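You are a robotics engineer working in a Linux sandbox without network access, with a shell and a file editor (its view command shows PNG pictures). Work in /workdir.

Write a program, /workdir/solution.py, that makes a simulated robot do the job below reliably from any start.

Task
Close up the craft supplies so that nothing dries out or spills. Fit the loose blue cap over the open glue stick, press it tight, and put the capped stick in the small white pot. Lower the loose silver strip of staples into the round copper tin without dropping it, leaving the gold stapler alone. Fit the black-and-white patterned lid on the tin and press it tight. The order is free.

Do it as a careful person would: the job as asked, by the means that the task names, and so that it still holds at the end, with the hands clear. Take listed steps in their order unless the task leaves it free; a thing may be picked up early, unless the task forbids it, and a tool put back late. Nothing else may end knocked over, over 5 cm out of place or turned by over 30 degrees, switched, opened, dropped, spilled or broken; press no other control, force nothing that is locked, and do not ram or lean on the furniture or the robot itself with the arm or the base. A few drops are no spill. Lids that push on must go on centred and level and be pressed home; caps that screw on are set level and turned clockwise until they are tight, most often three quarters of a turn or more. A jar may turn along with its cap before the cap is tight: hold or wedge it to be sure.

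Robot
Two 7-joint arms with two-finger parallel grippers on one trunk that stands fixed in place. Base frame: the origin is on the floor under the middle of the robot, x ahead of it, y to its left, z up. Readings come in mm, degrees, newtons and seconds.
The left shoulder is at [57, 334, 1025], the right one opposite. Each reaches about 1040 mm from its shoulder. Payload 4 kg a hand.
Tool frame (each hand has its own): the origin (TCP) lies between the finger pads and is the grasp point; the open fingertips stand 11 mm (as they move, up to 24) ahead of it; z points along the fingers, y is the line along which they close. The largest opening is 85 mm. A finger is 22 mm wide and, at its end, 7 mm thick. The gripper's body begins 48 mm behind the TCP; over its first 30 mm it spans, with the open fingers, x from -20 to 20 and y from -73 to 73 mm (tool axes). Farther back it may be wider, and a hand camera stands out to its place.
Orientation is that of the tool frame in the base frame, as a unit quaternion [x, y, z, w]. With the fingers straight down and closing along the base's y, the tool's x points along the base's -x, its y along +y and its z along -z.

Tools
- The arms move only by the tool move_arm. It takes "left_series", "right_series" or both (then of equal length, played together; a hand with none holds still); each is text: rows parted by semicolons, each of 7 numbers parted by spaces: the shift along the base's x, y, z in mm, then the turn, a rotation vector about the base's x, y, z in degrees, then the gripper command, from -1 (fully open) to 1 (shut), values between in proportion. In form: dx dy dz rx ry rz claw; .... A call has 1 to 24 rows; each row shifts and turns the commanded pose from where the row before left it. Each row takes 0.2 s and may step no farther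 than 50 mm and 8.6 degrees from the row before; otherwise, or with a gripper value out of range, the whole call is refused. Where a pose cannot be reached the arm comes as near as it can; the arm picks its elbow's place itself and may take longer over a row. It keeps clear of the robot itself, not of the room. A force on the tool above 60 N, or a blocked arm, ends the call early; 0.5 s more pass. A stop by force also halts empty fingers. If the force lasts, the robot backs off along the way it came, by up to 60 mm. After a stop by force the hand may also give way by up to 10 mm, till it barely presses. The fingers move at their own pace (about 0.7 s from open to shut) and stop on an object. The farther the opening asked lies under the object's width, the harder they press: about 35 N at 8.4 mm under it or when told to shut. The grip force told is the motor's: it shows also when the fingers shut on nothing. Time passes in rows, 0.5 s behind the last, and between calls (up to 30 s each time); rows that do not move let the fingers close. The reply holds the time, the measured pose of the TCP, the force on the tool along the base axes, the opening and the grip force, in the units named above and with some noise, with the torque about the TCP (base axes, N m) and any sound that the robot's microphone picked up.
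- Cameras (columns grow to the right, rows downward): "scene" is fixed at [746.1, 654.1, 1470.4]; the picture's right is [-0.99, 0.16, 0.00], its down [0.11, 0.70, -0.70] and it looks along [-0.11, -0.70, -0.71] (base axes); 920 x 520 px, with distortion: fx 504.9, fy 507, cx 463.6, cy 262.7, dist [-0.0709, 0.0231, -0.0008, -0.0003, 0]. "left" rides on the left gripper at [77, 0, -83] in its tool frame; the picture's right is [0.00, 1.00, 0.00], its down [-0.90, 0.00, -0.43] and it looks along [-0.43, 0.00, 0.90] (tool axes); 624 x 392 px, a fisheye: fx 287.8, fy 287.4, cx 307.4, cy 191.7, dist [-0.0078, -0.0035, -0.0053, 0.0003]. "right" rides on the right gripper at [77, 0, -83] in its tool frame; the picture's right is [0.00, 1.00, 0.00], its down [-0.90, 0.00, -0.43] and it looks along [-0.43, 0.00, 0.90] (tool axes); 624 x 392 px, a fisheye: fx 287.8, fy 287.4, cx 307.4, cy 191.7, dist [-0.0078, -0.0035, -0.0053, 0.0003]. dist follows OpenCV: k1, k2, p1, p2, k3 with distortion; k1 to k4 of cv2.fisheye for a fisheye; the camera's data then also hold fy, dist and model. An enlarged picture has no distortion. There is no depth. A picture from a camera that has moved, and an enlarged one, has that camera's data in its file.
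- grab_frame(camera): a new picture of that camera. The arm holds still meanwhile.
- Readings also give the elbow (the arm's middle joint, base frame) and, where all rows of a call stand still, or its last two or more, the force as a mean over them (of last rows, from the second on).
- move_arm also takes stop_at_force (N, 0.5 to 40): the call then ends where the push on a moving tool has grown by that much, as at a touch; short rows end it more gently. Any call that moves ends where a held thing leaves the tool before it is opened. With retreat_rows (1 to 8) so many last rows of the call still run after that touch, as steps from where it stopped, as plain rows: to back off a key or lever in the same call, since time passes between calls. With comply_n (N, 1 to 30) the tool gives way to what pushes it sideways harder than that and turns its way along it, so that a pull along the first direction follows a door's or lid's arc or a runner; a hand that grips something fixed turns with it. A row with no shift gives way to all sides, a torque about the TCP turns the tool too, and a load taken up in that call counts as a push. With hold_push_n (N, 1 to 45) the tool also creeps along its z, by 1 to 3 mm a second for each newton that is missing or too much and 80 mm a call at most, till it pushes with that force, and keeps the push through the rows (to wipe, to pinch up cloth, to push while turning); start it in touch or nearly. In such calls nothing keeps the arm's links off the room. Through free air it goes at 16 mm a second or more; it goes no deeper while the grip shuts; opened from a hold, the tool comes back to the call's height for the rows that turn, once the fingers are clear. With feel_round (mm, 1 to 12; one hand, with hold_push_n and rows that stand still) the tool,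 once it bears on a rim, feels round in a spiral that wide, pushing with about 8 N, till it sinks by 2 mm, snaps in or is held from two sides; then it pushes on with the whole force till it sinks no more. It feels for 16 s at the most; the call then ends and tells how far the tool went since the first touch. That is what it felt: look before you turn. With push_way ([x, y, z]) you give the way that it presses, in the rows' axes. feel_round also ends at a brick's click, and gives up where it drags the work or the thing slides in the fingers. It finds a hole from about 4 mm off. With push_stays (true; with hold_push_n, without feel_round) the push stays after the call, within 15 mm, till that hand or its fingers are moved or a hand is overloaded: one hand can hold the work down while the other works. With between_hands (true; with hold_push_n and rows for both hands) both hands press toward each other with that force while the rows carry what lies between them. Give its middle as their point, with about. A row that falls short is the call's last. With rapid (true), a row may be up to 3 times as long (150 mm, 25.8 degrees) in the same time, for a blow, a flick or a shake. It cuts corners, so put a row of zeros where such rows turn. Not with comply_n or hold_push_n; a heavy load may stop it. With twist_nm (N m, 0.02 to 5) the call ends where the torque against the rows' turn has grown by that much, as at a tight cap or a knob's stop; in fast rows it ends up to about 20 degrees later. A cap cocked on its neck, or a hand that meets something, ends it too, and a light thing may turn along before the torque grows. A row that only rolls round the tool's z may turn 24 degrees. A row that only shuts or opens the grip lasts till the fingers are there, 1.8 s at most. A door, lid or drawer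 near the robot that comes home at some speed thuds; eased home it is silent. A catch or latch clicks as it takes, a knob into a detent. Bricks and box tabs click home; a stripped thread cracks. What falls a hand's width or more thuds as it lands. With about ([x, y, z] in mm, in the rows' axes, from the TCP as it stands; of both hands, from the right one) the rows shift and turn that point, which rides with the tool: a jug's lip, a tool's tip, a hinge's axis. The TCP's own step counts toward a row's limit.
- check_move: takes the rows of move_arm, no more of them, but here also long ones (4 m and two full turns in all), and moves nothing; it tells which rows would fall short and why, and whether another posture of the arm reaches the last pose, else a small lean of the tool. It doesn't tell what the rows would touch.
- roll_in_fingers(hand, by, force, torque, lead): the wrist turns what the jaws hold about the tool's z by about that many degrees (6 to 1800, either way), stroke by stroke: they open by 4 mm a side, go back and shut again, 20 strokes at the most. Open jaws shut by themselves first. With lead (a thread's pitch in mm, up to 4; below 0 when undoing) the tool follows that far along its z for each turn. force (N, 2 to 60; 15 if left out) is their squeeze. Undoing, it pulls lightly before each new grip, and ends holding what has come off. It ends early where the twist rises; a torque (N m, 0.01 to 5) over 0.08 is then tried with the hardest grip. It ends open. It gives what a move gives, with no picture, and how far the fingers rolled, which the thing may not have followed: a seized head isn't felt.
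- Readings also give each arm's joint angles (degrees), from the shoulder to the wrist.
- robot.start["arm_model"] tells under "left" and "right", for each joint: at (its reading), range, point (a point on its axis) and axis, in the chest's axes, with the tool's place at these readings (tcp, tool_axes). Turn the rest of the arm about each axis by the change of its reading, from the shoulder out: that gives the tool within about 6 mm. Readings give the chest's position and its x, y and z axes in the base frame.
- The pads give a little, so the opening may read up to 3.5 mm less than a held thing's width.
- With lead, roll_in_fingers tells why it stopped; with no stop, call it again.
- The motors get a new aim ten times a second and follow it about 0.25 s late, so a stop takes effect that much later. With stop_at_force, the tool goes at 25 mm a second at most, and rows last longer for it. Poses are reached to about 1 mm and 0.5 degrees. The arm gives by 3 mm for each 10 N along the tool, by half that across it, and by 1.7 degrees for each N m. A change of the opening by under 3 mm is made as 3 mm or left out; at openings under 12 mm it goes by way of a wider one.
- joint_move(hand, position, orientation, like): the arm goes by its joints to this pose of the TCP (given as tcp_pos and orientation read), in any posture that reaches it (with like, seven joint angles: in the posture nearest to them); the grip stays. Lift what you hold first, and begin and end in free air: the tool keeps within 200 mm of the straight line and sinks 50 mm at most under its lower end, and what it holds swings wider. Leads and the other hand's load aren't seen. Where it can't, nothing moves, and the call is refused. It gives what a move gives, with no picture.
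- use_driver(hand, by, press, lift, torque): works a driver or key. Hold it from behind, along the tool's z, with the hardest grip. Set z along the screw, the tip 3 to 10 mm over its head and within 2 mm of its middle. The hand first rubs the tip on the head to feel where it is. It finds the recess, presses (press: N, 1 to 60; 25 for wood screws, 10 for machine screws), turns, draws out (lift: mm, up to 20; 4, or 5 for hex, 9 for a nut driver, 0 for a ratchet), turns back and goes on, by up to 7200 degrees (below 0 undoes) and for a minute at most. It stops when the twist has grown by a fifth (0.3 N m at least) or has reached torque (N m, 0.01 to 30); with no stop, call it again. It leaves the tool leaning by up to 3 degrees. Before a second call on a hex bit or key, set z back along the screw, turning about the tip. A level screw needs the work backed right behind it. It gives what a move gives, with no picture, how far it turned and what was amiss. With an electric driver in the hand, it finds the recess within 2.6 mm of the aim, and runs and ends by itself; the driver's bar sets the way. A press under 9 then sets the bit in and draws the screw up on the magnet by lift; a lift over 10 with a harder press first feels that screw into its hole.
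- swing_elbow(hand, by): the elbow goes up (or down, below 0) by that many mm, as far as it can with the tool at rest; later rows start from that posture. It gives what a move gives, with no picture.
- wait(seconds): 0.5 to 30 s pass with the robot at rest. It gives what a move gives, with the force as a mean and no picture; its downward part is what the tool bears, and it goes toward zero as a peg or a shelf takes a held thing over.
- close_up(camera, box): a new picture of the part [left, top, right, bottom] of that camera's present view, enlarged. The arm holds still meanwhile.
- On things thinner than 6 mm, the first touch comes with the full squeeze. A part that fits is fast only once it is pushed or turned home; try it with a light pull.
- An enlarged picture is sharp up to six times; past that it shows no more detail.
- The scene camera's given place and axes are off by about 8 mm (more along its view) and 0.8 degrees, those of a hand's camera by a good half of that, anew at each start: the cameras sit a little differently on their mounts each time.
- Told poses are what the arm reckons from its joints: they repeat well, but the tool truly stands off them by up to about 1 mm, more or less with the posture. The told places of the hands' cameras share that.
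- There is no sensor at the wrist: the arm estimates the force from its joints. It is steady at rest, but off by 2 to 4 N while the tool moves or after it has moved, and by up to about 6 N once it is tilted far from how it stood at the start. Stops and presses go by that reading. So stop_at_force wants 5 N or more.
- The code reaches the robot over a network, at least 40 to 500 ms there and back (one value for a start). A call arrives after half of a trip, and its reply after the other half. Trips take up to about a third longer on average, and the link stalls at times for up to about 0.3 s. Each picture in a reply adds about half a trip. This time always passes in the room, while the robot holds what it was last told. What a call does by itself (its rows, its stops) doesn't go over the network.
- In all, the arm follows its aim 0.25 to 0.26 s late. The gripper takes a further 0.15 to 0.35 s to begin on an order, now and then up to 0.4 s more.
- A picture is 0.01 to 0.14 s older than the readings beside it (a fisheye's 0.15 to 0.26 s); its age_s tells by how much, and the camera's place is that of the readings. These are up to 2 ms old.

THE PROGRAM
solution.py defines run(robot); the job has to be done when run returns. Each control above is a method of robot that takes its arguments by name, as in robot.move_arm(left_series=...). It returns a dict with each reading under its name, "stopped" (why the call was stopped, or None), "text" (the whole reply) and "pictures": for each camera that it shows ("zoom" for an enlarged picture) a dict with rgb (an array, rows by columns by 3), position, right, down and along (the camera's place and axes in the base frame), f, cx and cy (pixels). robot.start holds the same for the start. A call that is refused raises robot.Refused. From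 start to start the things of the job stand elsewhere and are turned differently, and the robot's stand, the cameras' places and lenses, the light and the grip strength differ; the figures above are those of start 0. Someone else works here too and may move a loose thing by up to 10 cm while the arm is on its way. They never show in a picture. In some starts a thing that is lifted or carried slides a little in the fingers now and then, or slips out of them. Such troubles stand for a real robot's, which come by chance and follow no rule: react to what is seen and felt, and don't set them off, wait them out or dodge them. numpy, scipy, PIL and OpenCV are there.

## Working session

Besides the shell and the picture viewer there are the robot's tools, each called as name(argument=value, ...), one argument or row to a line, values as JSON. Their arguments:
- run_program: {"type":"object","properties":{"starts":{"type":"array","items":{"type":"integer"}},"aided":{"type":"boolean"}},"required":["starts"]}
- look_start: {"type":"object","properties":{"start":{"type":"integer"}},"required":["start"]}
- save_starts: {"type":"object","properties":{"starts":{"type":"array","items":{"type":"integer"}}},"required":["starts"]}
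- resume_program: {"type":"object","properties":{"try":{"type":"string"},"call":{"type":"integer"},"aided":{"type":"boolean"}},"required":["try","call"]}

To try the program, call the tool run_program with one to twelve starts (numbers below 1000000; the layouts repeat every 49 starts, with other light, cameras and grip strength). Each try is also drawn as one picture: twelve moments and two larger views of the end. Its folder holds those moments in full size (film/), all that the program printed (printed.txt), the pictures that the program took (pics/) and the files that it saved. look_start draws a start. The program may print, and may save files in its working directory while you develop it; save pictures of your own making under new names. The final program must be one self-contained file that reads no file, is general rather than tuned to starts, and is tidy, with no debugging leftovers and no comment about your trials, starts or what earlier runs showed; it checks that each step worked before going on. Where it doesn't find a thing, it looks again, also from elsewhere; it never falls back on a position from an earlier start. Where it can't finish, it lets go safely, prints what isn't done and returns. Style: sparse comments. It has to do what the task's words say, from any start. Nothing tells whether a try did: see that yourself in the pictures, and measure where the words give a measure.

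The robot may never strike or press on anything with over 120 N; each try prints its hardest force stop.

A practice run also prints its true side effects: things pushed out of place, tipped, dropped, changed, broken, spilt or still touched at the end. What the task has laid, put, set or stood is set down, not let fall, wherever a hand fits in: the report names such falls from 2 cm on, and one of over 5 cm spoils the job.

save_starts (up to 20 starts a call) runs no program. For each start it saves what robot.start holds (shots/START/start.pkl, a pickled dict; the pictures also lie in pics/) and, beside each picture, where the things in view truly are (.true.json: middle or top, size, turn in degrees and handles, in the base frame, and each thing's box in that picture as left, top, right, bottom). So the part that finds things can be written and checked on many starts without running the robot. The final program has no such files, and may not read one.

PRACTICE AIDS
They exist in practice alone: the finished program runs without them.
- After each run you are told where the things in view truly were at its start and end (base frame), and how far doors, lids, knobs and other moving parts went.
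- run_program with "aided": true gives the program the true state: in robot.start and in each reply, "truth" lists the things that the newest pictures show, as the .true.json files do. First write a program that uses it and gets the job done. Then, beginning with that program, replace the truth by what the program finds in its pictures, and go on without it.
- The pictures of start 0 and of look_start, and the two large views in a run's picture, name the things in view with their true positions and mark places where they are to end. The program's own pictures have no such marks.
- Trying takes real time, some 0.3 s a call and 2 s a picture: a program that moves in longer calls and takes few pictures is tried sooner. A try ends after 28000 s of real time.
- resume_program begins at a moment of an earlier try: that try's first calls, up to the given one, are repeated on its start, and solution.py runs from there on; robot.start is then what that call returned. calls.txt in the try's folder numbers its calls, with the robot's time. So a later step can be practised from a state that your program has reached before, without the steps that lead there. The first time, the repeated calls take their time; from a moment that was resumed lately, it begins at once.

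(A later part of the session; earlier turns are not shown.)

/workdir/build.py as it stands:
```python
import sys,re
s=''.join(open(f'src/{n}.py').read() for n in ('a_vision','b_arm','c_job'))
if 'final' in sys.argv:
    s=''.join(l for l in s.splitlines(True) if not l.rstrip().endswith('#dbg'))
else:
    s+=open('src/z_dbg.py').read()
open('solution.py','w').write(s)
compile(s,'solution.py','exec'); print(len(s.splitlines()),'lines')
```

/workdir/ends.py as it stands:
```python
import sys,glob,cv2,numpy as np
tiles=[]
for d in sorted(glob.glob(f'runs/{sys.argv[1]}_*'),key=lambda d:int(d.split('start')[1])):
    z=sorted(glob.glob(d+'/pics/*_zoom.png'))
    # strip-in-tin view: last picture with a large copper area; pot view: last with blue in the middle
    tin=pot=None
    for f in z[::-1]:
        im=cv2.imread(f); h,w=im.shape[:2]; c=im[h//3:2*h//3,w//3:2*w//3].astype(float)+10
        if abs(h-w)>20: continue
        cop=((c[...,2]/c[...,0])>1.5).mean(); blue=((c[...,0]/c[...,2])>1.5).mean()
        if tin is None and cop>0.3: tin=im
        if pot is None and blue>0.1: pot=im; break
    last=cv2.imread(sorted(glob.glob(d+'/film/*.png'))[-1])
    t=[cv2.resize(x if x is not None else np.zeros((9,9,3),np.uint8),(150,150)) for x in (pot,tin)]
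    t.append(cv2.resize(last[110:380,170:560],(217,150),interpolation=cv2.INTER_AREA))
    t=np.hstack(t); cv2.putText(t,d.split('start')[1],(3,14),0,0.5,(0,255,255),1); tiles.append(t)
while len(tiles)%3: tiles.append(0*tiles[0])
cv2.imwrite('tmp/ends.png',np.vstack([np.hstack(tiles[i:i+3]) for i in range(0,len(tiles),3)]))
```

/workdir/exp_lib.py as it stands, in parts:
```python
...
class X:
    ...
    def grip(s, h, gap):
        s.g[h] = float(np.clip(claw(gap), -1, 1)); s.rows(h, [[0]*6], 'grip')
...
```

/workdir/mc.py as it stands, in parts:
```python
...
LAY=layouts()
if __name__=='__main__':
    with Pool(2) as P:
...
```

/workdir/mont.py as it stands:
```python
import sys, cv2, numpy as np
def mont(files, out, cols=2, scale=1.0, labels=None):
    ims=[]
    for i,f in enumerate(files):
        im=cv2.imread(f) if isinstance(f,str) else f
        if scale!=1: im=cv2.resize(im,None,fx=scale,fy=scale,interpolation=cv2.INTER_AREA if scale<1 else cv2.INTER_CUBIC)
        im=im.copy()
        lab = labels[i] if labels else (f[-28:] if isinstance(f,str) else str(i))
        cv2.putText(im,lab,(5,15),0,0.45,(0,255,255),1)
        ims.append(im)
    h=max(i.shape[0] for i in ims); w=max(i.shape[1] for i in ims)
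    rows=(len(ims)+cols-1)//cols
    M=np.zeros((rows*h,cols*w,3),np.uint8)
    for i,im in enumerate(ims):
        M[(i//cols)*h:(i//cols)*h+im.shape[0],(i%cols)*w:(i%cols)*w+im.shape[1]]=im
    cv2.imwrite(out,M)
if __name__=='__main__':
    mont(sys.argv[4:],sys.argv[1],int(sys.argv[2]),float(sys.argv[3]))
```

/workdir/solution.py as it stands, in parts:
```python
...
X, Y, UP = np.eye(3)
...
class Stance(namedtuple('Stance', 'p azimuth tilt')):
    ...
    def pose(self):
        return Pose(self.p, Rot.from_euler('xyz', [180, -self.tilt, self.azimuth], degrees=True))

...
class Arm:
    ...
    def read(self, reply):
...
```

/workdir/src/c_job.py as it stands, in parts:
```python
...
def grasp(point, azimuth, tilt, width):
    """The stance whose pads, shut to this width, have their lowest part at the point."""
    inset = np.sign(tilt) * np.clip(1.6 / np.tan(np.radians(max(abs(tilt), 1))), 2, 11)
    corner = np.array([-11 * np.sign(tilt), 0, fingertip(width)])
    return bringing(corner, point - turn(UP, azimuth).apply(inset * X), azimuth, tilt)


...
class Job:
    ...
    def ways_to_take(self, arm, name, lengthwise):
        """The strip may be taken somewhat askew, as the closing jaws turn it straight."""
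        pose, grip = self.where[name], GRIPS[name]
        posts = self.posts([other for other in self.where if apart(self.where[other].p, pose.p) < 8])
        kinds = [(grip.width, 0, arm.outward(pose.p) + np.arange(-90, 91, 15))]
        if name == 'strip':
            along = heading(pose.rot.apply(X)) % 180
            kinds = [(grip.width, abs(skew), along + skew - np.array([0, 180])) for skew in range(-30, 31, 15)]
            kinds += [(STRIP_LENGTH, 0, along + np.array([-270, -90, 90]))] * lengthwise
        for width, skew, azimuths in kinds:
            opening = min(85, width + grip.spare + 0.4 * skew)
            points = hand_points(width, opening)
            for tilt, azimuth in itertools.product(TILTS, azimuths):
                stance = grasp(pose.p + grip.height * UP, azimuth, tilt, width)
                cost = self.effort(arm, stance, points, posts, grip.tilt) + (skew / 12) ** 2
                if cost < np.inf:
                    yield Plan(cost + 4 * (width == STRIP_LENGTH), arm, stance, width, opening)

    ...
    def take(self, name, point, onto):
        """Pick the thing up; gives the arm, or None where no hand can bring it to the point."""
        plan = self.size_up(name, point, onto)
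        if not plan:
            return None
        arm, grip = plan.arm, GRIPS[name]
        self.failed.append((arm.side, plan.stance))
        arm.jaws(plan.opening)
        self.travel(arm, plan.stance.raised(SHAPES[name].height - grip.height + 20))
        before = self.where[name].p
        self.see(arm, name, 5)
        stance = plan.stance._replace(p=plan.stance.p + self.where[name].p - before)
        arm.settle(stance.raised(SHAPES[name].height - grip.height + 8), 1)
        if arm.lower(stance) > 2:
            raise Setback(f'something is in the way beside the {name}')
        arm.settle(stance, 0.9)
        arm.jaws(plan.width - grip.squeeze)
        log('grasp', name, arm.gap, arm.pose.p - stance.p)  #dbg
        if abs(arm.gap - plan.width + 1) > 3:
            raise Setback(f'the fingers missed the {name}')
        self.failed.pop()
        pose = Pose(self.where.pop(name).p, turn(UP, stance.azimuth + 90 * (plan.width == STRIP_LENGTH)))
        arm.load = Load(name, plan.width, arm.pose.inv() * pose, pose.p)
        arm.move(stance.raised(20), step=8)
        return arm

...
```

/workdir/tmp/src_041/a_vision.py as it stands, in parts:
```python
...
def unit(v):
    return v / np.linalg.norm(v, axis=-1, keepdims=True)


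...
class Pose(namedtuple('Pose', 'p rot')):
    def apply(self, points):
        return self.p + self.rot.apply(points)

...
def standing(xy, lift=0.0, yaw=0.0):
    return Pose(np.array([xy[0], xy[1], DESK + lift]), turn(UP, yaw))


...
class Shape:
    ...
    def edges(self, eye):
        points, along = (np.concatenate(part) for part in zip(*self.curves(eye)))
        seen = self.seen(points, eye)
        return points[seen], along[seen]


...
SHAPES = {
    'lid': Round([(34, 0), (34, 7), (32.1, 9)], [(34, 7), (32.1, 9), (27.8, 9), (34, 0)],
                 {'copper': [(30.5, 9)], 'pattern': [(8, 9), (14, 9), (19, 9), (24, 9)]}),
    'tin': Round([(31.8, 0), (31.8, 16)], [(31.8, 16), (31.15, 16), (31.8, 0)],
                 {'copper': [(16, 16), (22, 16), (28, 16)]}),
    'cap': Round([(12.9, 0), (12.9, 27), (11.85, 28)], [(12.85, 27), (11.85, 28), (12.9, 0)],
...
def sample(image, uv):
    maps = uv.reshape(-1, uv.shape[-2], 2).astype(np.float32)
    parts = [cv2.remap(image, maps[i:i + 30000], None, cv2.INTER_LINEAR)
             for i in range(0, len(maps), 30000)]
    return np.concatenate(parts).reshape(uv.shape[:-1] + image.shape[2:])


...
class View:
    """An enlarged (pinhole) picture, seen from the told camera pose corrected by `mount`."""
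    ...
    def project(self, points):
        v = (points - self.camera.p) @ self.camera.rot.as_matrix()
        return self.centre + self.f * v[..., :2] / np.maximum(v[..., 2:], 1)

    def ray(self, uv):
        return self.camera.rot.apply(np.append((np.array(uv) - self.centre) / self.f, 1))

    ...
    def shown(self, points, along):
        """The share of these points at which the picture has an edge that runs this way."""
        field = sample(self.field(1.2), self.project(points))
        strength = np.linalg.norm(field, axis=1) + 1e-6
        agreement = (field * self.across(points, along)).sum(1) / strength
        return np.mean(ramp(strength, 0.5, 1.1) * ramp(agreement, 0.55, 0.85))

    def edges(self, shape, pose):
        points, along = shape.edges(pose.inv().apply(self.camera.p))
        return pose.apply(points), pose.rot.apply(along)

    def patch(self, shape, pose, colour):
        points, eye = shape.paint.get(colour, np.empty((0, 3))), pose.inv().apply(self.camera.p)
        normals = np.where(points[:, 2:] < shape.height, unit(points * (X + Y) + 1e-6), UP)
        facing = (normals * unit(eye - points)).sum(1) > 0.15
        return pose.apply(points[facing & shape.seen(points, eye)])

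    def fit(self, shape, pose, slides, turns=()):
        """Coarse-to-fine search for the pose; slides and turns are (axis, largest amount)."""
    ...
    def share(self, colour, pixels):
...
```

```bash
cd /workdir && python3 - <<'EOF'
p='src/c_job.py'
s=open(p).read()
def sub(a,b):
    global s
    assert s.count(a)==1,(a,s.count(a))
    s=s.replace(a,b)
sub("stance = grasp(pose.p + grip.height * UP, azimuth, tilt, width)","stance = grasp(pose.p + (grip.height - skew / 30) * UP, azimuth, tilt, width)")
sub("if abs(arm.gap - plan.width + 1) > 3:","if arm.stopped or abs(arm.gap - plan.width + 1) > 3:")
sub('"""The strip may be taken somewhat askew, as the closing jaws turn it straight."""','"""The strip may be taken somewhat askew, if low enough for the closing jaws to turn it straight."""')
open(p,'w').write(s)
EOF
python3 build.py final && diff tmp/final_043.py solution.py; cp solution.py tmp/final_052.py
python3 - <<'EOF'
import glob
used={int(d.split('start')[1]) for d in glob.glob('/workdir/runs/*_start*')}
extra=[351428+49*1013, 351428+49*4021, 12076+49*7001, 11+49*9013]
print(extra,[e%49 for e in extra],[e in used for e in extra])
rest=[769333, 617583, 652825, 688718, 131977, 923860, 333435, 447885, 555613, 154600, 514362, 548721,39049, 673070, 204175, 230820, 410321, 176950, 32254, 110875, 761247, 796396, 300007, 912709]
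print(any(r in used for r in rest),[r%49 for r in rest])
EOF
```

```text
1186 lines
803c803
<         """The strip may be taken somewhat askew, as the closing jaws turn it straight."""
---
>         """The strip may be taken somewhat askew, if low enough for the closing jaws to turn it straight."""
815c815
<                 stance = grasp(pose.p + grip.height * UP, azimuth, tilt, width)
---
>                 stance = grasp(pose.p + (grip.height - skew / 30) * UP, azimuth, tilt, width)
894c894
<         if abs(arm.gap - plan.width + 1) > 3:
---
>         if arm.stopped or abs(arm.gap - plan.width + 1) > 3:
[401065, 548457, 355125, 441648] [0, 0, 22, 11] [False, False, False, False]
False [33, 36, 47, 23, 20, 14, 39, 25, 2, 5, 9, 19, 45, 6, 41, 30, 44, 11, 12, 37, 32, 48, 29, 35]
```

run_program(
  starts=[401065,548457,355125,441648,769333,617583,652825,688718,131977,923860,333435,447885],
)

```text
start 401065: the program ran to its end; ended at 354 s after 264 calls; force stops 0; side effects: none; picture: runs/052_start401065/film.png
truly, at the start (base frame, mm): glue stick middle [807.0, 57.0, 790.0], turned 172.0 degrees; white cup top [822.0, 153.0, 754.0], turned 167.0 degrees; staple strip middle [784.0, -3.0, 753.0], turned 85.0 degrees; copper tin top [907.0, 279.0, 751.0], turned 64.0 degrees; round copper tin middle [907.0, 279.0, 758.0], turned 64.0 degrees
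truly, at the end (base frame, mm): glue stick middle [822.0, 151.0, 794.0], turned 178.0 degrees; white cup top [822.0, 153.0, 754.0], turned 167.0 degrees; copper tin top [909.0, 279.0, 751.0], turned 64.0 degrees; round copper tin middle [909.0, 279.0, 758.0], turned 64.0 degrees
truly, parts that move: bead page marker turns from -100 (shut) to 100 (open) degrees: 0.4 at the start, 0.4 to 0.4 on the way, 0.4 at the end; bead page marker turns from -100 (shut) to 100 (open) degrees: 0.4 at the start, 0.4 to 0.4 on the way, 0.4 at the end; squared page turns from 0 (shut) to 180 (open) degrees: 180 at the start, 180 to 180 on the way, 180 at the end; journal front cover turns from 0 (shut) to 180 (open) degrees: 180 at the start, 180 to 180 on the way, 180 at the end
Done: cap the glue stick and put it in the pot.
Done: put the staples in the tin and close it.

start 548457: the program ran to its end; ended at 664 s after 476 calls; force stops 0; side effects: none; picture: runs/052_start548457/film.png
truly, at the start (base frame, mm): glue stick middle [807.0, 57.0, 790.0], turned 172.0 degrees; white cup top [822.0, 153.0, 754.0], turned 167.0 degrees; staple strip middle [784.0, -3.0, 753.0], turned 85.0 degrees; copper tin top [907.0, 279.0, 751.0], turned 64.0 degrees; round copper tin middle [907.0, 279.0, 758.0], turned 64.0 degrees
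truly, at the end (base frame, mm): glue stick middle [821.0, 152.0, 794.0], turned 180.0 degrees; white cup top [822.0, 153.0, 754.0], turned 167.0 degrees; copper tin top [908.0, 279.0, 751.0], turned 64.0 degrees; round copper tin middle [908.0, 279.0, 758.0], turned 64.0 degrees
truly, parts that move: bead page marker turns from -100 (shut) to 100 (open) degrees: 0.4 at the start, 0.4 to 0.4 on the way, 0.4 at the end; bead page marker turns from -100 (shut) to 100 (open) degrees: 0.4 at the start, 0.4 to 0.4 on the way, 0.4 at the end; squared page turns from 0 (shut) to 180 (open) degrees: 180 at the start, 180 to 180 on the way, 180 at the end; journal front cover turns from 0 (shut) to 180 (open) degrees: 180 at the start, 180 to 180 on the way, 180 at the end
Done: cap the glue stick and put it in the pot.
the closed tin is not where it was
cannot find: closed tin
the closed tin is not where it was
cannot find: closed tin
Done: put the staples in the tin and close it.

start 355125: the program ran to its end; ended at 390 s after 296 calls; force stops 0; side effects: none; picture: runs/052_start355125/film.png
truly, at the start (base frame, mm): glue stick middle [584.0, -42.0, 790.0], turned 24.0 degrees; white cup top [611.0, 112.0, 754.0], turned -41.0 degrees; staple strip middle [754.0, 94.0, 753.0], turned 149.0 degrees; copper tin top [683.0, 496.0, 751.0], turned -48.0 degrees; round copper tin middle [683.0, 496.0, 758.0], turned -48.0 degrees; patterned tin lid middle [610.0, 308.0, 754.0], turned -90.0 degrees; small white pot middle [611.0, 112.0, 785.0], turned -41.0 degrees
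truly, at the end (base frame, mm): glue stick middle [610.0, 111.0, 794.0], turned 38.0 degrees; white cup top [611.0, 112.0, 754.0], turned -41.0 degrees; staple strip middle [684.0, 496.0, 757.0], turned -165.0 degrees; copper tin top [684.0, 496.0, 751.0], turned -49.0 degrees; round copper tin middle [684.0, 496.0, 758.0], turned -49.0 degrees; patterned tin lid middle [684.0, 496.0, 765.0], turned -73.0 degrees; glue cap middle [610.0, 111.0, 833.0], turned -59.0 degrees; small white pot middle [611.0, 112.0, 785.0], turned -41.0 degrees
truly, parts that move: bead page marker turns from -100 (shut) to 100 (open) degrees: 0.4 at the start, 0.4 to 0.4 on the way, 0.4 at the end; bead page marker turns from -100 (shut) to 100 (open) degrees: 0.4 at the start, 0.4 to 0.4 on the way, 0.4 at the end; squared page turns from 0 (shut) to 180 (open) degrees: 180 at the start, 180 to 180 on the way, 180 at the end; journal front cover turns from 0 (shut) to 180 (open) degrees: 180 at the start, 180 to 180 on the way, 180 at the end; checked page turns from 0 (shut) to 180 (open) degrees: -0 at the start, -0 to -0 on the way, -0 at the end; tea-stained page turns from 0 (shut) to 180 (open) degrees: -0 at the start, -0 to -0 on the way, -0 at the end
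Done: cap the glue stick and put it in the pot.
the strip is not where it was
Done: put the staples in the tin and close it.

start 441648: the program ran to its end; ended at 312 s after 257 calls; force stops 0; side effects: none; picture: runs/052_start441648/film.png
truly, at the start (base frame, mm): glue stick middle [693.0, -99.0, 790.0], turned 83.0 degrees; white cup top [646.0, 157.0, 754.0], turned -115.0 degrees; staple strip middle [752.0, 386.0, 753.0], turned -133.0 degrees; copper tin top [783.0, 263.0, 751.0], turned 68.0 degrees; round copper tin middle [783.0, 263.0, 758.0], turned 68.0 degrees; small white pot middle [646.0, 157.0, 785.0], turned -115.0 degrees; patterned tin lid middle [660.0, 275.0, 754.0], turned -90.0 degrees
truly, at the end (base frame, mm): glue stick middle [646.0, 157.0, 794.0], turned 104.0 degrees; white cup top [646.0, 157.0, 754.0], turned -115.0 degrees; staple strip middle [784.0, 263.0, 757.0], turned 172.0 degrees; copper tin top [785.0, 262.0, 751.0], turned 67.0 degrees; round copper tin middle [785.0, 262.0, 758.0], turned 67.0 degrees; glue cap middle [646.0, 157.0, 833.0], turned -65.0 degrees; small white pot middle [646.0, 157.0, 785.0], turned -115.0 degrees
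truly, parts that move: bead page marker turns from -100 (shut) to 100 (open) degrees: 0.4 at the start, 0.4 to 0.4 on the way, 0.4 at the end; bead page marker turns from -100 (shut) to 100 (open) degrees: 0.4 at the start, 0.4 to 0.4 on the way, 0.4 at the end; bead page marker turns from -100 (shut) to 100 (open) degrees: 0.4 at the start, 0.4 to 0.4 on the way, 0.4 at the end; journal front cover turns from 0 (shut) to 180 (open) degrees: 180 at the start, 180 to 180 on the way, 180 at the end; squared page turns from 0 (shut) to 180 (open) degrees: 180 at the start, 180 to 180 on the way, 180 at the end
Done: cap the glue stick and put it in the pot.
Done: put the staples in the tin and close it.

start 769333: the program ran to its end; ended at 408 s after 261 calls; force stops 0; side effects: none; picture: runs/052_start769333/film.png
truly, at the start (base frame, mm): glue stick middle [679.0, -58.0, 790.0], turned 89.0 degrees; white cup top [813.0, 106.0, 754.0], turned 63.0 degrees; staple strip middle [729.0, -18.0, 753.0], turned -132.0 degrees; copper tin top [740.0, 271.0, 751.0], turned 99.0 degrees; round copper tin middle [740.0, 271.0, 758.0], turned 99.0 degrees
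truly, at the end (base frame, mm): glue stick middle [814.0, 107.0, 794.0], turned 105.0 degrees; white cup top [813.0, 106.0, 754.0], turned 63.0 degrees; staple strip middle [741.0, 270.0, 757.0], turned 173.0 degrees; copper tin top [741.0, 270.0, 751.0], turned 98.0 degrees; round copper tin middle [741.0, 270.0, 758.0], turned 98.0 degrees; patterned tin lid middle [741.0, 270.0, 765.0], turned -72.0 degrees
truly, parts that move: bead page marker turns from -100 (shut) to 100 (open) degrees: 0.4 at the start, 0.4 to 0.4 on the way, 0.4 at the end; bead page marker turns from -100 (shut) to 100 (open) degrees: 0.4 at the start, 0.4 to 0.4 on the way, 0.4 at the end; squared page turns from 0 (shut) to 180 (open) degrees: 180 at the start, 180 to 180 on the way, 180 at the end; journal front cover turns from 0 (shut) to 180 (open) degrees: 180 at the start, 180 to 180 on the way, 180 at the end
Done: cap the glue stick and put it in the pot.
Done: put the staples in the tin and close it.

start 617583: the program ran to its end; ended at 328 s after 261 calls; force stops 0; side effects: none; picture: runs/052_start617583/film.png
truly, at the start (base frame, mm): glue stick middle [640.0, -81.0, 790.0], turned -44.0 degrees; white cup top [801.0, -33.0, 754.0], turned -142.0 degrees; staple strip middle [600.0, 116.0, 753.0], turned 0.0 degrees; copper tin top [789.0, 291.0, 751.0], turned -75.0 degrees; round copper tin middle [789.0, 291.0, 758.0], turned -75.0 degrees; patterned tin lid middle [610.0, 314.0, 754.0], turned -90.0 degrees; glue cap middle [730.0, -190.0, 764.0], turned -90.0 degrees
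truly, at the end (base frame, mm): glue stick middle [801.0, -33.0, 794.0], turned -45.0 degrees; white cup top [801.0, -33.0, 754.0], turned -142.0 degrees; staple strip middle [791.0, 290.0, 757.0], turned -3.0 degrees; copper tin top [790.0, 290.0, 751.0], turned -75.0 degrees; round copper tin middle [790.0, 290.0, 758.0], turned -75.0 degrees
truly, parts that move: bead page marker turns from -100 (shut) to 100 (open) degrees: 0.4 at the start, 0.4 to 0.4 on the way, 0.4 at the end; bead page marker turns from -100 (shut) to 100 (open) degrees: 0.4 at the start, 0.4 to 0.4 on the way, 0.4 at the end; bead page marker turns from -100 (shut) to 100 (open) degrees: 0.4 at the start, 0.4 to 0.4 on the way, 0.4 at the end
Done: cap the glue stick and put it in the pot.
Done: put the staples in the tin and close it.

start 652825: the program ran to its end; ended at 433 s after 300 calls; force stops 0; side effects: none; picture: runs/052_start652825/film.png
truly, at the start (base frame, mm): glue stick middle [741.0, -281.0, 790.0], turned -23.0 degrees; white cup top [763.0, -46.0, 754.0], turned -117.0 degrees; staple strip middle [857.0, -160.0, 753.0], turned 21.0 degrees; copper tin top [772.0, 227.0, 751.0], turned 88.0 degrees; round copper tin middle [772.0, 227.0, 758.0], turned 88.0 degrees; patterned tin lid middle [660.0, 71.0, 754.0], turned -90.0 degrees; glue cap middle [780.0, -190.0, 764.0], turned -90.0 degrees; small white pot middle [763.0, -46.0, 785.0], turned -117.0 degrees
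truly, at the end (base frame, mm): glue stick middle [763.0, -46.0, 794.0], turned -6.0 degrees; white cup top [763.0, -46.0, 754.0], turned -117.0 degrees; copper tin top [774.0, 228.0, 751.0], turned 89.0 degrees; round copper tin middle [774.0, 228.0, 758.0], turned 89.0 degrees
truly, parts that move: bead page marker turns from -100 (shut) to 100 (open) degrees: 0.4 at the start, 0.4 to 0.4 on the way, 0.4 at the end; bead page marker turns from -100 (shut) to 100 (open) degrees: 0.4 at the start, 0.4 to 0.4 on the way, 0.4 at the end; squared page turns from 0 (shut) to 180 (open) degrees: 180 at the start, 180 to 180 on the way, 180 at the end; journal front cover turns from 0 (shut) to 180 (open) degrees: 180 at the start, 180 to 180 on the way, 180 at the end
Done: cap the glue stick and put it in the pot.
the strip is not where it was
Done: put the staples in the tin and close it.

start 688718: the program ran to its end; ended at 462 s after 280 calls; force stops 0; side effects: none; picture: runs/052_start688718/film.png
truly, at the start (base frame, mm): glue stick middle [713.0, -358.0, 790.0], turned 26.0 degrees; white cup top [782.0, 133.0, 754.0], turned 101.0 degrees; staple strip middle [608.0, -175.0, 753.0], turned -2.0 degrees; copper tin top [746.0, 283.0, 751.0], turned 140.0 degrees; round copper tin middle [746.0, 283.0, 758.0], turned 140.0 degrees; patterned tin lid middle [682.0, 90.0, 754.0], turned -90.0 degrees
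truly, at the end (base frame, mm): glue stick middle [781.0, 134.0, 794.0], turned 61.0 degrees; white cup top [782.0, 133.0, 754.0], turned 101.0 degrees; staple strip middle [747.0, 282.0, 757.0], turned -4.0 degrees; copper tin top [747.0, 282.0, 751.0], turned 140.0 degrees; round copper tin middle [747.0, 282.0, 758.0], turned 140.0 degrees; patterned tin lid middle [747.0, 282.0, 765.0], turned -71.0 degrees
truly, parts that move: bead page marker turns from -100 (shut) to 100 (open) degrees: 0.4 at the start, 0.4 to 0.4 on the way, 0.4 at the end; bead page marker turns from -100 (shut) to 100 (open) degrees: 0.4 at the start, 0.4 to 0.4 on the way, 0.4 at the end; squared page turns from 0 (shut) to 180 (open) degrees: 180 at the start, 180 to 180 on the way, 180 at the end; journal front cover turns from 0 (shut) to 180 (open) degrees: 180 at the start, 180 to 180 on the way, 180 at the end; bead page marker turns from -100 (shut) to 100 (open) degrees: 0.4 at the start, 0.4 to 0.4 on the way, 0.4 at the end
Done: cap the glue stick and put it in the pot.
Done: put the staples in the tin and close it.

start 131977: the program ran to its end; ended at 421 s after 268 calls; force stops 0; side effects: none; picture: runs/052_start131977/film.png
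truly, at the start (base frame, mm): glue stick middle [592.0, 188.0, 790.0], turned -157.0 degrees; white cup top [795.0, 91.0, 754.0], turned -63.0 degrees; staple strip middle [647.0, 97.0, 753.0], turned -29.0 degrees; copper tin top [784.0, 206.0, 751.0], turned -126.0 degrees; round copper tin middle [784.0, 206.0, 758.0], turned -126.0 degrees; patterned tin lid middle [610.0, 268.0, 754.0], turned -90.0 degrees
truly, at the end (base frame, mm): glue stick middle [793.0, 91.0, 794.0], turned -161.0 degrees; white cup top [795.0, 91.0, 754.0], turned -63.0 degrees; staple strip middle [785.0, 204.0, 757.0], turned -9.0 degrees; copper tin top [786.0, 204.0, 751.0], turned -125.0 degrees; round copper tin middle [786.0, 204.0, 758.0], turned -125.0 degrees
truly, parts that move: bead page marker turns from -100 (shut) to 100 (open) degrees: 0.4 at the start, 0.4 to 0.4 on the way, 0.4 at the end; bead page marker turns from -100 (shut) to 100 (open) degrees: 0.4 at the start, 0.4 to 0.4 on the way, 0.4 at the end; squared page turns from 0 (shut) to 180 (open) degrees: 180 at the start, 180 to 180 on the way, 180 at the end; journal front cover turns from 0 (shut) to 180 (open) degrees: 180 at the start, 180 to 180 on the way, 180 at the end
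Done: cap the glue stick and put it in the pot.
Done: put the staples in the tin and close it.

start 923860: the program ran to its end; ended at 351 s after 263 calls; force stops 0; side effects: none; picture: runs/052_start923860/film.png
truly, at the start (base frame, mm): glue stick middle [817.0, -414.0, 790.0], turned -105.0 degrees; white cup top [835.0, -44.0, 754.0], turned 63.0 degrees; staple strip middle [754.0, -276.0, 753.0], turned -174.0 degrees; copper tin top [779.0, 220.0, 751.0], turned -93.0 degrees; round copper tin middle [779.0, 220.0, 758.0], turned -93.0 degrees; patterned tin lid middle [660.0, 11.0, 754.0], turned -90.0 degrees
truly, at the end (base frame, mm): glue stick middle [834.0, -45.0, 794.0], turned -78.0 degrees; white cup top [835.0, -44.0, 754.0], turned 63.0 degrees; staple strip middle [782.0, 218.0, 757.0], turned -143.0 degrees; copper tin top [782.0, 219.0, 751.0], turned -93.0 degrees; round copper tin middle [782.0, 219.0, 758.0], turned -93.0 degrees
truly, parts that move: bead page marker turns from -100 (shut) to 100 (open) degrees: 0.4 at the start, 0.4 to 0.4 on the way, 0.4 at the end; bead page marker turns from -100 (shut) to 100 (open) degrees: 0.4 at the start, 0.4 to 0.4 on the way, 0.4 at the end; checked page turns from 0 (shut) to 180 (open) degrees: -0 at the start, -0 to -0 on the way, -0 at the end; journal front cover turns from 0 (shut) to 180 (open) degrees: 180 at the start, 180 to 180 on the way, 180 at the end; squared page turns from 0 (shut) to 180 (open) degrees: 180 at the start, 180 to 180 on the way, 180 at the end; bead page marker turns from -100 (shut) to 100 (open) degrees: 0.4 at the start, 0.4 to 0.4 on the way, 0.4 at the end
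Done: cap the glue stick and put it in the pot.
Done: put the staples in the tin and close it.

start 333435: the program ran to its end; ended at 358 s after 265 calls; force stops 0; side effects: none; picture: runs/052_start333435/film.png
truly, at the start (base frame, mm): glue stick middle [666.0, 157.0, 790.0], turned -78.0 degrees; white cup top [807.0, 58.0, 754.0], turned -57.0 degrees; staple strip middle [608.0, -6.0, 753.0], turned 31.0 degrees; copper tin top [777.0, 428.0, 751.0], turned 159.0 degrees; round copper tin middle [777.0, 428.0, 758.0], turned 159.0 degrees; patterned tin lid middle [610.0, 322.0, 754.0], turned -90.0 degrees
truly, at the end (base frame, mm): glue stick middle [808.0, 59.0, 794.0], turned -83.0 degrees; white cup top [807.0, 58.0, 754.0], turned -57.0 degrees; staple strip middle [778.0, 426.0, 757.0], turned 9.0 degrees; copper tin top [778.0, 427.0, 751.0], turned 159.0 degrees; round copper tin middle [778.0, 427.0, 758.0], turned 159.0 degrees; patterned tin lid middle [778.0, 427.0, 765.0], turned -82.0 degrees
truly, parts that move: bead page marker turns from -100 (shut) to 100 (open) degrees: 0.4 at the start, 0.4 to 0.4 on the way, 0.4 at the end; bead page marker turns from -100 (shut) to 100 (open) degrees: 0.4 at the start, 0.4 to 0.4 on the way, 0.4 at the end; bead page marker turns from -100 (shut) to 100 (open) degrees: 0.4 at the start, 0.4 to 0.4 on the way, 0.4 at the end; checked page turns from 0 (shut) to 180 (open) degrees: -0 at the start, -0 to -0 on the way, -0 at the end
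Done: cap the glue stick and put it in the pot.
Done: put the staples in the tin and close it.

start 447885: the program ran to its end; ended at 437 s after 269 calls; force stops 0; side effects: none; picture: runs/052_start447885/film.png
truly, at the start (base frame, mm): glue stick middle [870.0, -69.0, 790.0], turned 39.0 degrees; white cup top [803.0, 63.0, 754.0], turned 152.0 degrees; staple strip middle [854.0, 316.0, 753.0], turned -167.0 degrees; copper tin top [875.0, 213.0, 751.0], turned 132.0 degrees; round copper tin middle [875.0, 213.0, 758.0], turned 132.0 degrees
truly, at the end (base frame, mm): glue stick middle [803.0, 62.0, 794.0], turned 49.0 degrees; white cup top [803.0, 63.0, 754.0], turned 152.0 degrees; staple strip middle [877.0, 216.0, 757.0], turned 171.0 degrees; copper tin top [877.0, 216.0, 751.0], turned 132.0 degrees; round copper tin middle [877.0, 216.0, 758.0], turned 132.0 degrees
truly, parts that move: bead page marker turns from -100 (shut) to 100 (open) degrees: 0.4 at the start, 0.4 to 0.4 on the way, 0.4 at the end; bead page marker turns from -100 (shut) to 100 (open) degrees: 0.4 at the start, 0.4 to 0.4 on the way, 0.4 at the end; bead page marker turns from -100 (shut) to 100 (open) degrees: 0.4 at the start, 0.4 to 0.4 on the way, 0.4 at the end; squared page turns from 0 (shut) to 180 (open) degrees: 180 at the start, 180 to 180 on the way, 180 at the end
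Done: cap the glue stick and put it in the pot.
Done: put the staples in the tin and close it.
```

```bash
cd /workdir && cmp solution.py tmp/final_052.py && python3 ends.py 052 && ls runs/052_start548457/pics | grep zoom.png | tail -62 | tr '\n' ' '; python3 - <<'EOF'
import glob,cv2
from mont import mont
z=sorted(glob.glob('runs/052_start548457/pics/*_zoom.png'))
z=[f for f in z if int(f.split('/')[-1][:3])>=255]
sq=[f for f in z if abs(cv2.imread(f).shape[0]-cv2.imread(f).shape[1])<20]
print(len(z),len(sq))
ims=[cv2.resize(cv2.imread(f),(190,190),interpolation=cv2.INTER_AREA) for f in z]
mont(ims,'tmp/m548.png',8,1,[f.split('/')[-1][:3] for f in z])
EOF
```

```text
221_zoom.png 226_zoom.png 235_zoom.png 238_zoom.png 242_zoom.png 245_zoom.png 249_zoom.png 254_zoom.png 265_zoom.png 269_zoom.png 280_zoom.png 287_zoom.png 290_zoom.png 294_zoom.png 297_zoom.png 302_zoom.png 305_zoom.png 309_zoom.png 312_zoom.png 317_zoom.png 320_zoom.png 324_zoom.png 327_zoom.png 332_zoom.png 335_zoom.png 339_zoom.png 342_zoom.png 347_zoom.png 350_zoom.png 354_zoom.png 357_zoom.png 363_zoom.png 366_zoom.png 370_zoom.png 373_zoom.png 378_zoom.png 384_zoom.png 387_zoom.png 392_zoom.png 395_zoom.png 400_zoom.png 403_zoom.png 408_zoom.png 411_zoom.png 415_zoom.png 418_zoom.png 422_zoom.png 425_zoom.png 430_zoom.png 433_zoom.png 437_zoom.png 440_zoom.png 446_zoom.png 449_zoom.png 453_zoom.png 456_zoom.png 460_zoom.png 463_zoom.png 468_zoom.png 471_zoom.png 475_zoom.png 502_zoom.png 54 54
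```

View /workdir/tmp/ends.png

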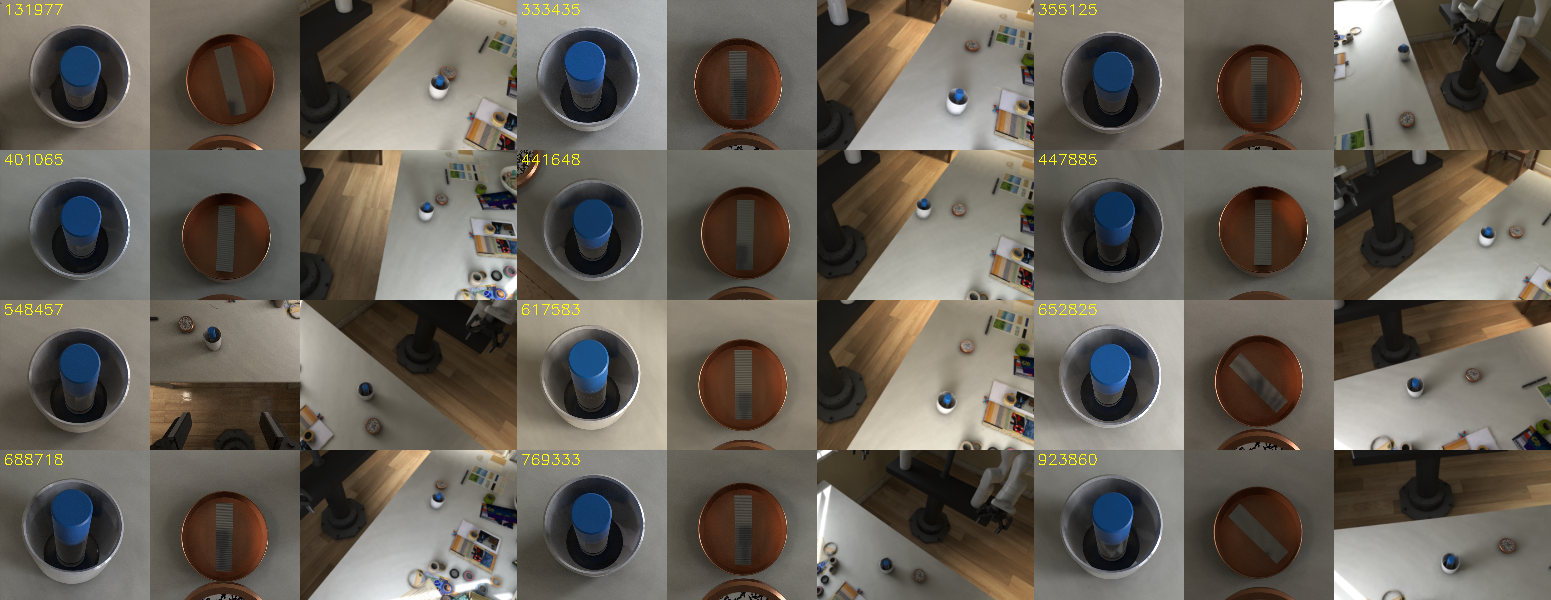

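View /workdir/tmp/m548.png

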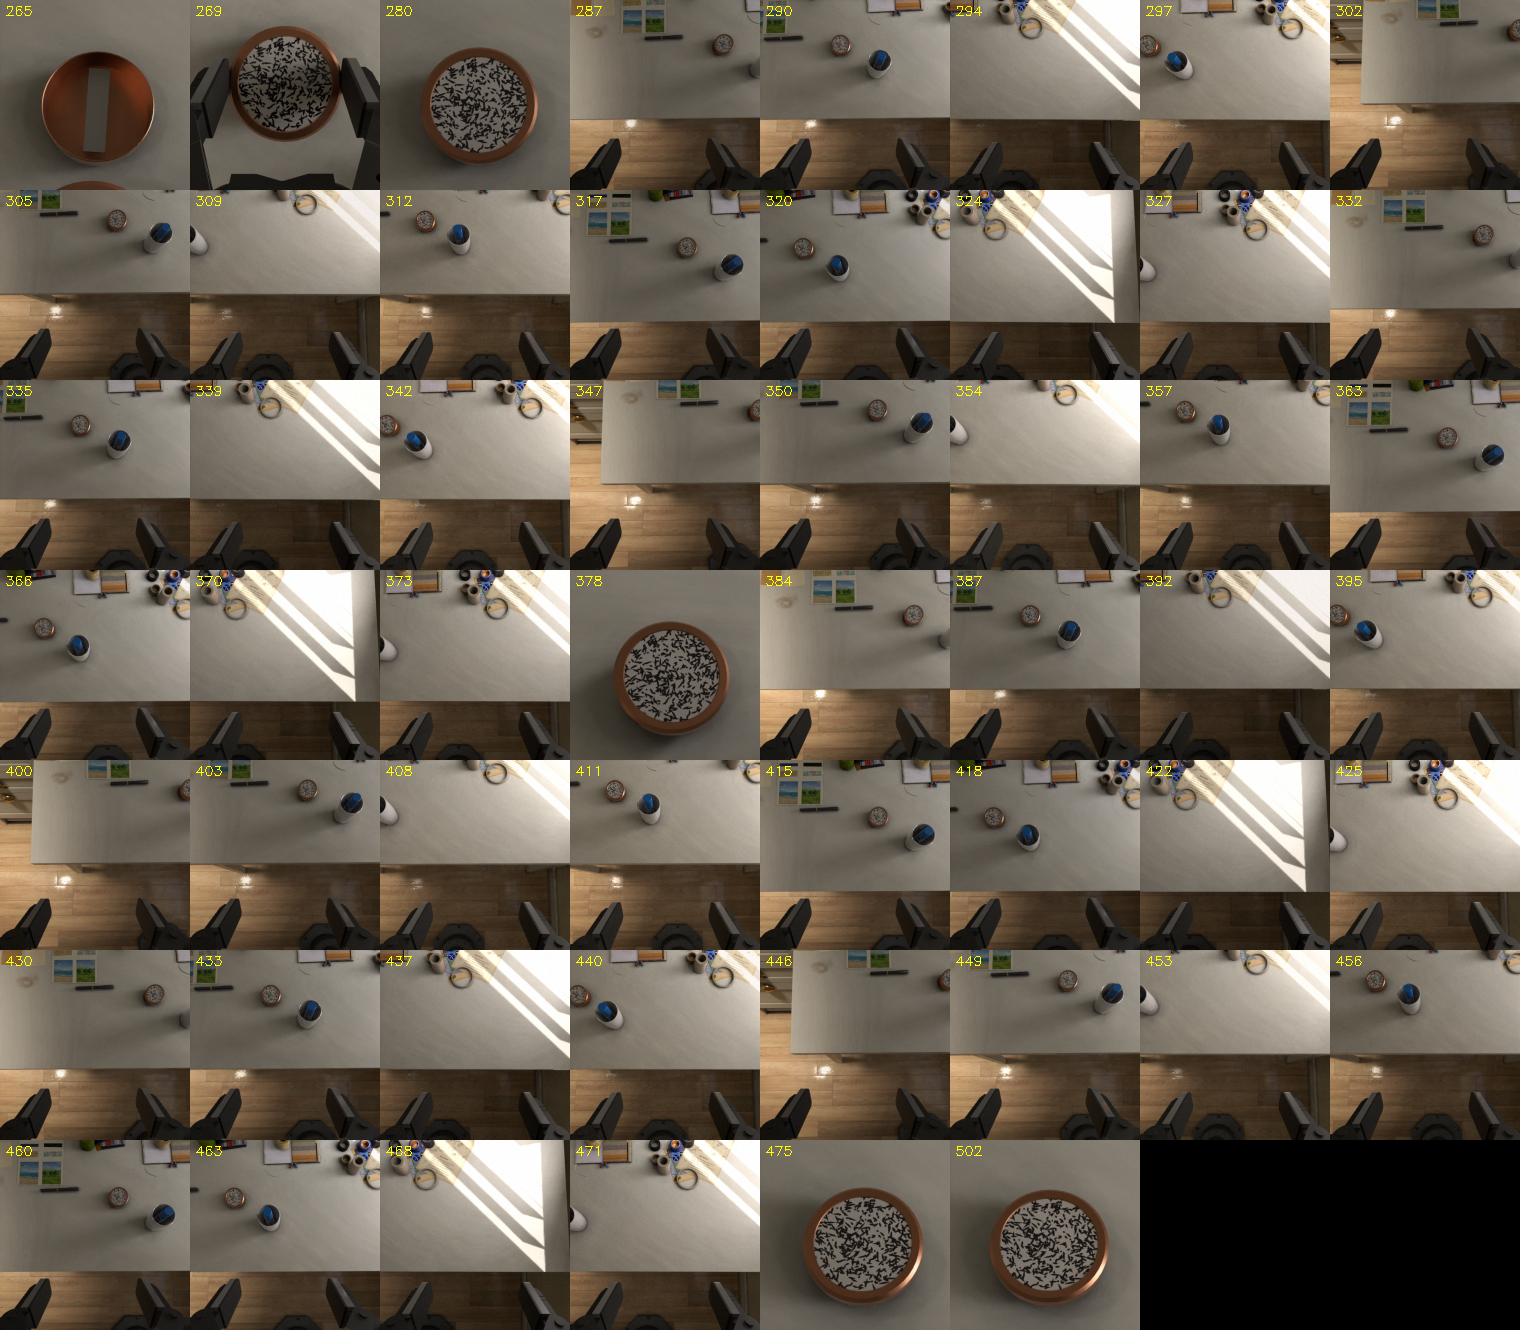

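```bash
cd /workdir && cat runs/052_start548457/pics/280_zoom.json | head -c 600; echo; cat > t14.py <<'EOF'
import glob,json,sys,cv2,numpy as np
from multiprocessing import Pool
sys.path.insert(0,'tmp')
import importlib
S=importlib.import_module(sys.argv[1])
def load(f):
    j=json.load(open(f[:-4]+'.json'))
    j=j.get('camera',j) if isinstance(j.get('camera'),dict) else j
    j['rgb']=cv2.imread(f)[...,::-1].copy()
    if 'f' not in j: j['f']=j['fx']
    return S.View(j,S.Pose(np.zeros(3),S.Rot.identity()))
def score(f,name='closed tin',detail=False):
    v=load(f); sh=S.SHAPES[name]
    h,w=v.log.shape[:2]; r=v.ray((w/2,h/2)); p=v.camera.p+r*(750+0.8*sh.height-v.camera.p[2])/r[2]
    pose=S.standing(p); ray=S.unit(p-v.camera.p)
    s=v.fit(sh,pose,[(S.X,14),(S.Y,14),(ray,14)])
    pts,al=v.edges(sh,s.pose)
    per=[round(float(v.shown(s.pose.apply(a),s.pose.rot.apply(b))),2) for a,b in sh.rings]
    col={c:round(float(v.share(c,S.sample(v.log,v.project(v.patch(sh,s.pose,c))))),2) for c in sh.paint}
    return round(s.score,2),per,col
def last(d):
    f=sorted(glob.glob(d+'/pics/*_zoom.png'))[-1]
    return score(f)+(f,)
if __name__=='__main__':
    for n in (280,378,475,502): print(n,score(f'runs/052_start548457/pics/{n}_zoom.png'))
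    ds=[d for k in ('035','036','037','038','039','043','044','052') for d in glob.glob(f'runs/{k}_*')]
    r=sorted(Pool(4).map(last,ds),key=lambda x:x[0])
    print(len(r),np.percentile([x[0] for x in r],[0,5,10,25,50,90]))
    for x in r[:8]: print(x)
EOF
python3 t14.py final_052
```

```text
{"position": [844.6, 285.4, 914.8], "right": [-0.0561, -0.9984, -0.0014], "down": [-0.9859, 0.0556, -0.158], "along": [0.1579, -0.0075, -0.9874], "f": 882.4, "cx": 329.0, "cy": 585.3, "age_s": 0.234}
280 (0.65, [0.72, 0.4, 0.69, 0.56], {'copper': 1.0, 'pattern': 1.0})
378 (0.65, [0.8, 0.33, 0.7, 0.58], {'copper': 1.0, 'pattern': 1.0})
475 (0.65, [0.7, 0.38, 0.72, 0.61], {'copper': 1.0, 'pattern': 1.0})
502 (0.7, [0.77, 0.52, 0.7, 0.6], {'copper': 1.0, 'pattern': 1.0})multiprocessing.pool.RemoteTraceback: 
"""
Traceback (most recent call last):
  File "/workdir/t14.py", line 22, in last
    f=sorted(glob.glob(d+'/pics/*_zoom.png'))[-1]
      ~~~~~~~~~~~~~~~~~~~~~~~~~~~~~~~~~~~~~~~^^^^
IndexError: list index out of range
"""

The above exception was the direct cause of the following exception:

Traceback (most recent call last):
  File "/workdir/t14.py", line 27, in <module>
    r=sorted(Pool(4).map(last,ds),key=lambda x:x[0])
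             ~~~~~~~~~~~^^^^^^^^^
IndexError: list index out of range
```

```bash
cd /workdir && sed -n '425,480p' runs/052_start548457/calls.txt | cut -c1-60 | tr '\n' ';'; python3 mont.py tmp/m.png 3 0.6 runs/052_start548457/pics/280_zoom.png runs/052_start548457/pics/378_zoom.png runs/052_start548457/pics/502_zoom.png
```

```text
425 604.7 s move_arm;426 608.7 s move_arm;427 609.8 s wait;428 609.9 s close_up;429 611.9 s move_arm;430 613.2 s move_arm;431 614.2 s move_arm;432 615.4 s move_arm;433 616.6 s move_arm;434 618.0 s move_arm;435 618.8 s move_arm;436 619.6 s move_arm;437 620.4 s move_arm;438 621.2 s move_arm;439 622.0 s move_arm;440 622.8 s move_arm;441 623.5 s move_arm;442 624.3 s move_arm;443 625.1 s move_arm;444 625.9 s move_arm;445 626.7 s move_arm;446 627.5 s move_arm;447 628.3 s move_arm;448 630.2 s move_arm;449 631.8 s move_arm;450 632.6 s move_arm;451 634.1 s move_arm;452 636.1 s move_arm;453 637.2 s wait;454 637.3 s close_up;455 639.3 s move_arm;456 640.7 s move_arm;457 641.9 s move_arm;458 643.1 s move_arm;459 644.5 s move_arm;460 645.3 s move_arm;461 646.0 s move_arm;462 646.9 s move_arm;463 647.6 s move_arm;464 648.6 s move_arm;465 649.4 s move_arm;466 650.2 s move_arm;467 651.0 s move_arm;468 651.8 s move_arm;469 652.6 s move_arm;470 654.5 s move_arm;471 655.3 s move_arm;472 657.1 s move_arm;473 657.9 s move_arm;474 659.9 s move_arm;475 660.7 s move_arm;476 664.1 s move_arm;
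```

View /workdir/tmp/m.png

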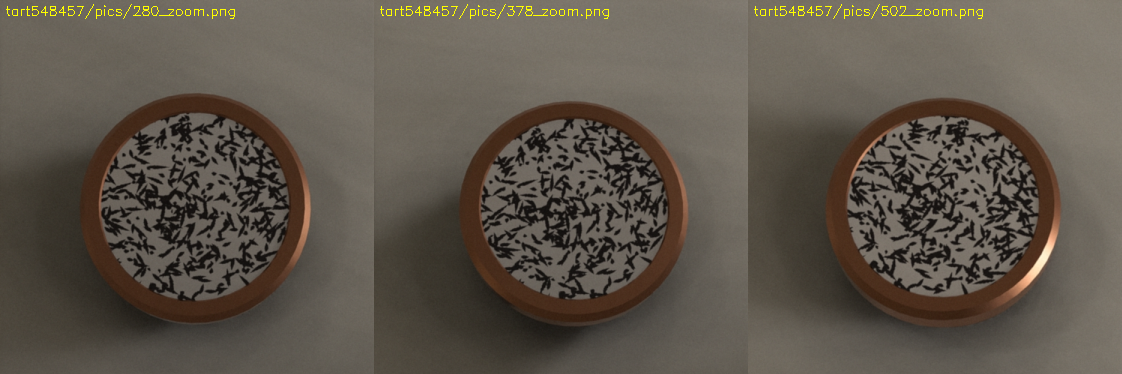

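```bash
cd /workdir && grep -n close_up runs/052_start548457/calls.txt | awk '{print $1}' | cut -d: -f1 > /tmp/cu.txt; ls runs/052_start548457/pics | grep zoom.png | paste - /tmp/cu.txt | sed -n '/^26[59]/p;/^280/p;/^378/p;/^475/p;/^502/p'; cat > solution.py <<'EOF'
def run(robot):
    s = robot.start
    print(s['left_tcp_pos'], s['left_ft_force'], [l for l in s['text'].split('\n') if l.startswith(('heard', 'stopped'))])
    for t in s.get('truth') or robot.grab_frame(camera='left').get('truth') or []:
        if any(k in t['name'] for k in ('strip', 'tin lid', 'round copper tin')):
            print({k: v for k, v in t.items() if k not in ('box', 'size')})
EOF
```

```text
265_zoom.png	231
269_zoom.png	235
280_zoom.png	245
378_zoom.png	336
475_zoom.png	428
502_zoom.png	454
```

resume_program(
  try="052_start548457",
  call=428,
  aided=true,
)

```text
start 548457: the program ran to its end; ended at 610 s after 0 calls; force stops 0; side effects: none; picture: runs/053_start548457/film.png
truly, at the start (base frame, mm): glue stick middle [807.0, 57.0, 790.0], turned 172.0 degrees; white cup top [822.0, 153.0, 754.0], turned 167.0 degrees; staple strip middle [784.0, -3.0, 753.0], turned 85.0 degrees; copper tin top [907.0, 279.0, 751.0], turned 64.0 degrees; round copper tin middle [907.0, 279.0, 758.0], turned 64.0 degrees
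truly, at the end (base frame, mm): glue stick middle [821.0, 152.0, 794.0], turned 180.0 degrees; white cup top [822.0, 153.0, 754.0], turned 167.0 degrees; copper tin top [912.0, 278.0, 751.0], turned 65.0 degrees; round copper tin middle [912.0, 278.0, 758.0], turned 65.0 degrees; glue cap middle [821.0, 152.0, 833.0], turned -65.0 degrees; small white pot middle [822.0, 153.0, 785.0], turned 167.0 degrees; patterned tin lid middle [909.0, 279.0, 769.0], turned -88.0 degrees; curl of backing paper middle [1016.0, 162.0, 753.0], its own corners [[1045.0, 172.0, 750.0], [997.0, 135.0, 750.0], [997.0, 135.0, 756.0], [1045.0, 172.0, 756.0]], 77% lying open; pen cap middle [949.0, 440.0, 756.0], turned -88.0 degrees; black journal pen middle [947.0, 494.0, 755.0], turned -88.0 degrees; bead page marker middle [1042.0, 79.0, 755.0], turned to 0.4 degrees (shut -100.0, open 100.0); bead page marker middle [1043.0, 62.0, 755.0], turned to 0.4 degrees (shut -100.0, open 100.0); meadow sticker photo middle [1016.0, 523.0, 751.0], turned -90.0 degrees; torn length of washi tape middle [1124.0, 106.0, 767.0], its own corners [[1131.0, 136.0, 755.0], [1149.0, 115.0, 755.0], [1148.0, 115.0, 778.0], [1131.0, 136.0, 778.0]], 19% lying open; vintage label tape roll middle [1126.0, 108.0, 767.0], turned -88.0 degrees; squared page middle [1155.0, 129.0, 754.0], turned to 180.0 degrees (shut 0.0, open 180.0)
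truly, parts that move: bead page marker turns from -100 (shut) to 100 (open) degrees: 0.4 at the start, 0.4 to 0.4 on the way, 0.4 at the end; bead page marker turns from -100 (shut) to 100 (open) degrees: 0.4 at the start, 0.4 to 0.4 on the way, 0.4 at the end; squared page turns from 0 (shut) to 180 (open) degrees: 180 at the start, 180 to 180 on the way, 180 at the end; journal front cover turns from 0 (shut) to 180 (open) degrees: 180 at the start, 180 to 180 on the way, 180 at the end
[780.2, 246.1, 881.4] [-0.4, 0.2, -0.1] []
{'name': 'staple strip', 'centre': [912.0, 279.0, 757.0], 'yaw': 173.0, 'tilt': 0, 'foot_top_z': [754.0, 760.0]}
{'name': 'round copper tin', 'centre': [912.0, 278.0, 758.0], 'yaw': 65.0, 'tilt': 0, 'foot_top_z': [750.0, 766.0]}
{'name': 'patterned tin lid', 'centre': [909.0, 279.0, 769.0], 'yaw': -88.0, 'tilt': 9, 'foot_top_z': [759.0, 780.0]}
```

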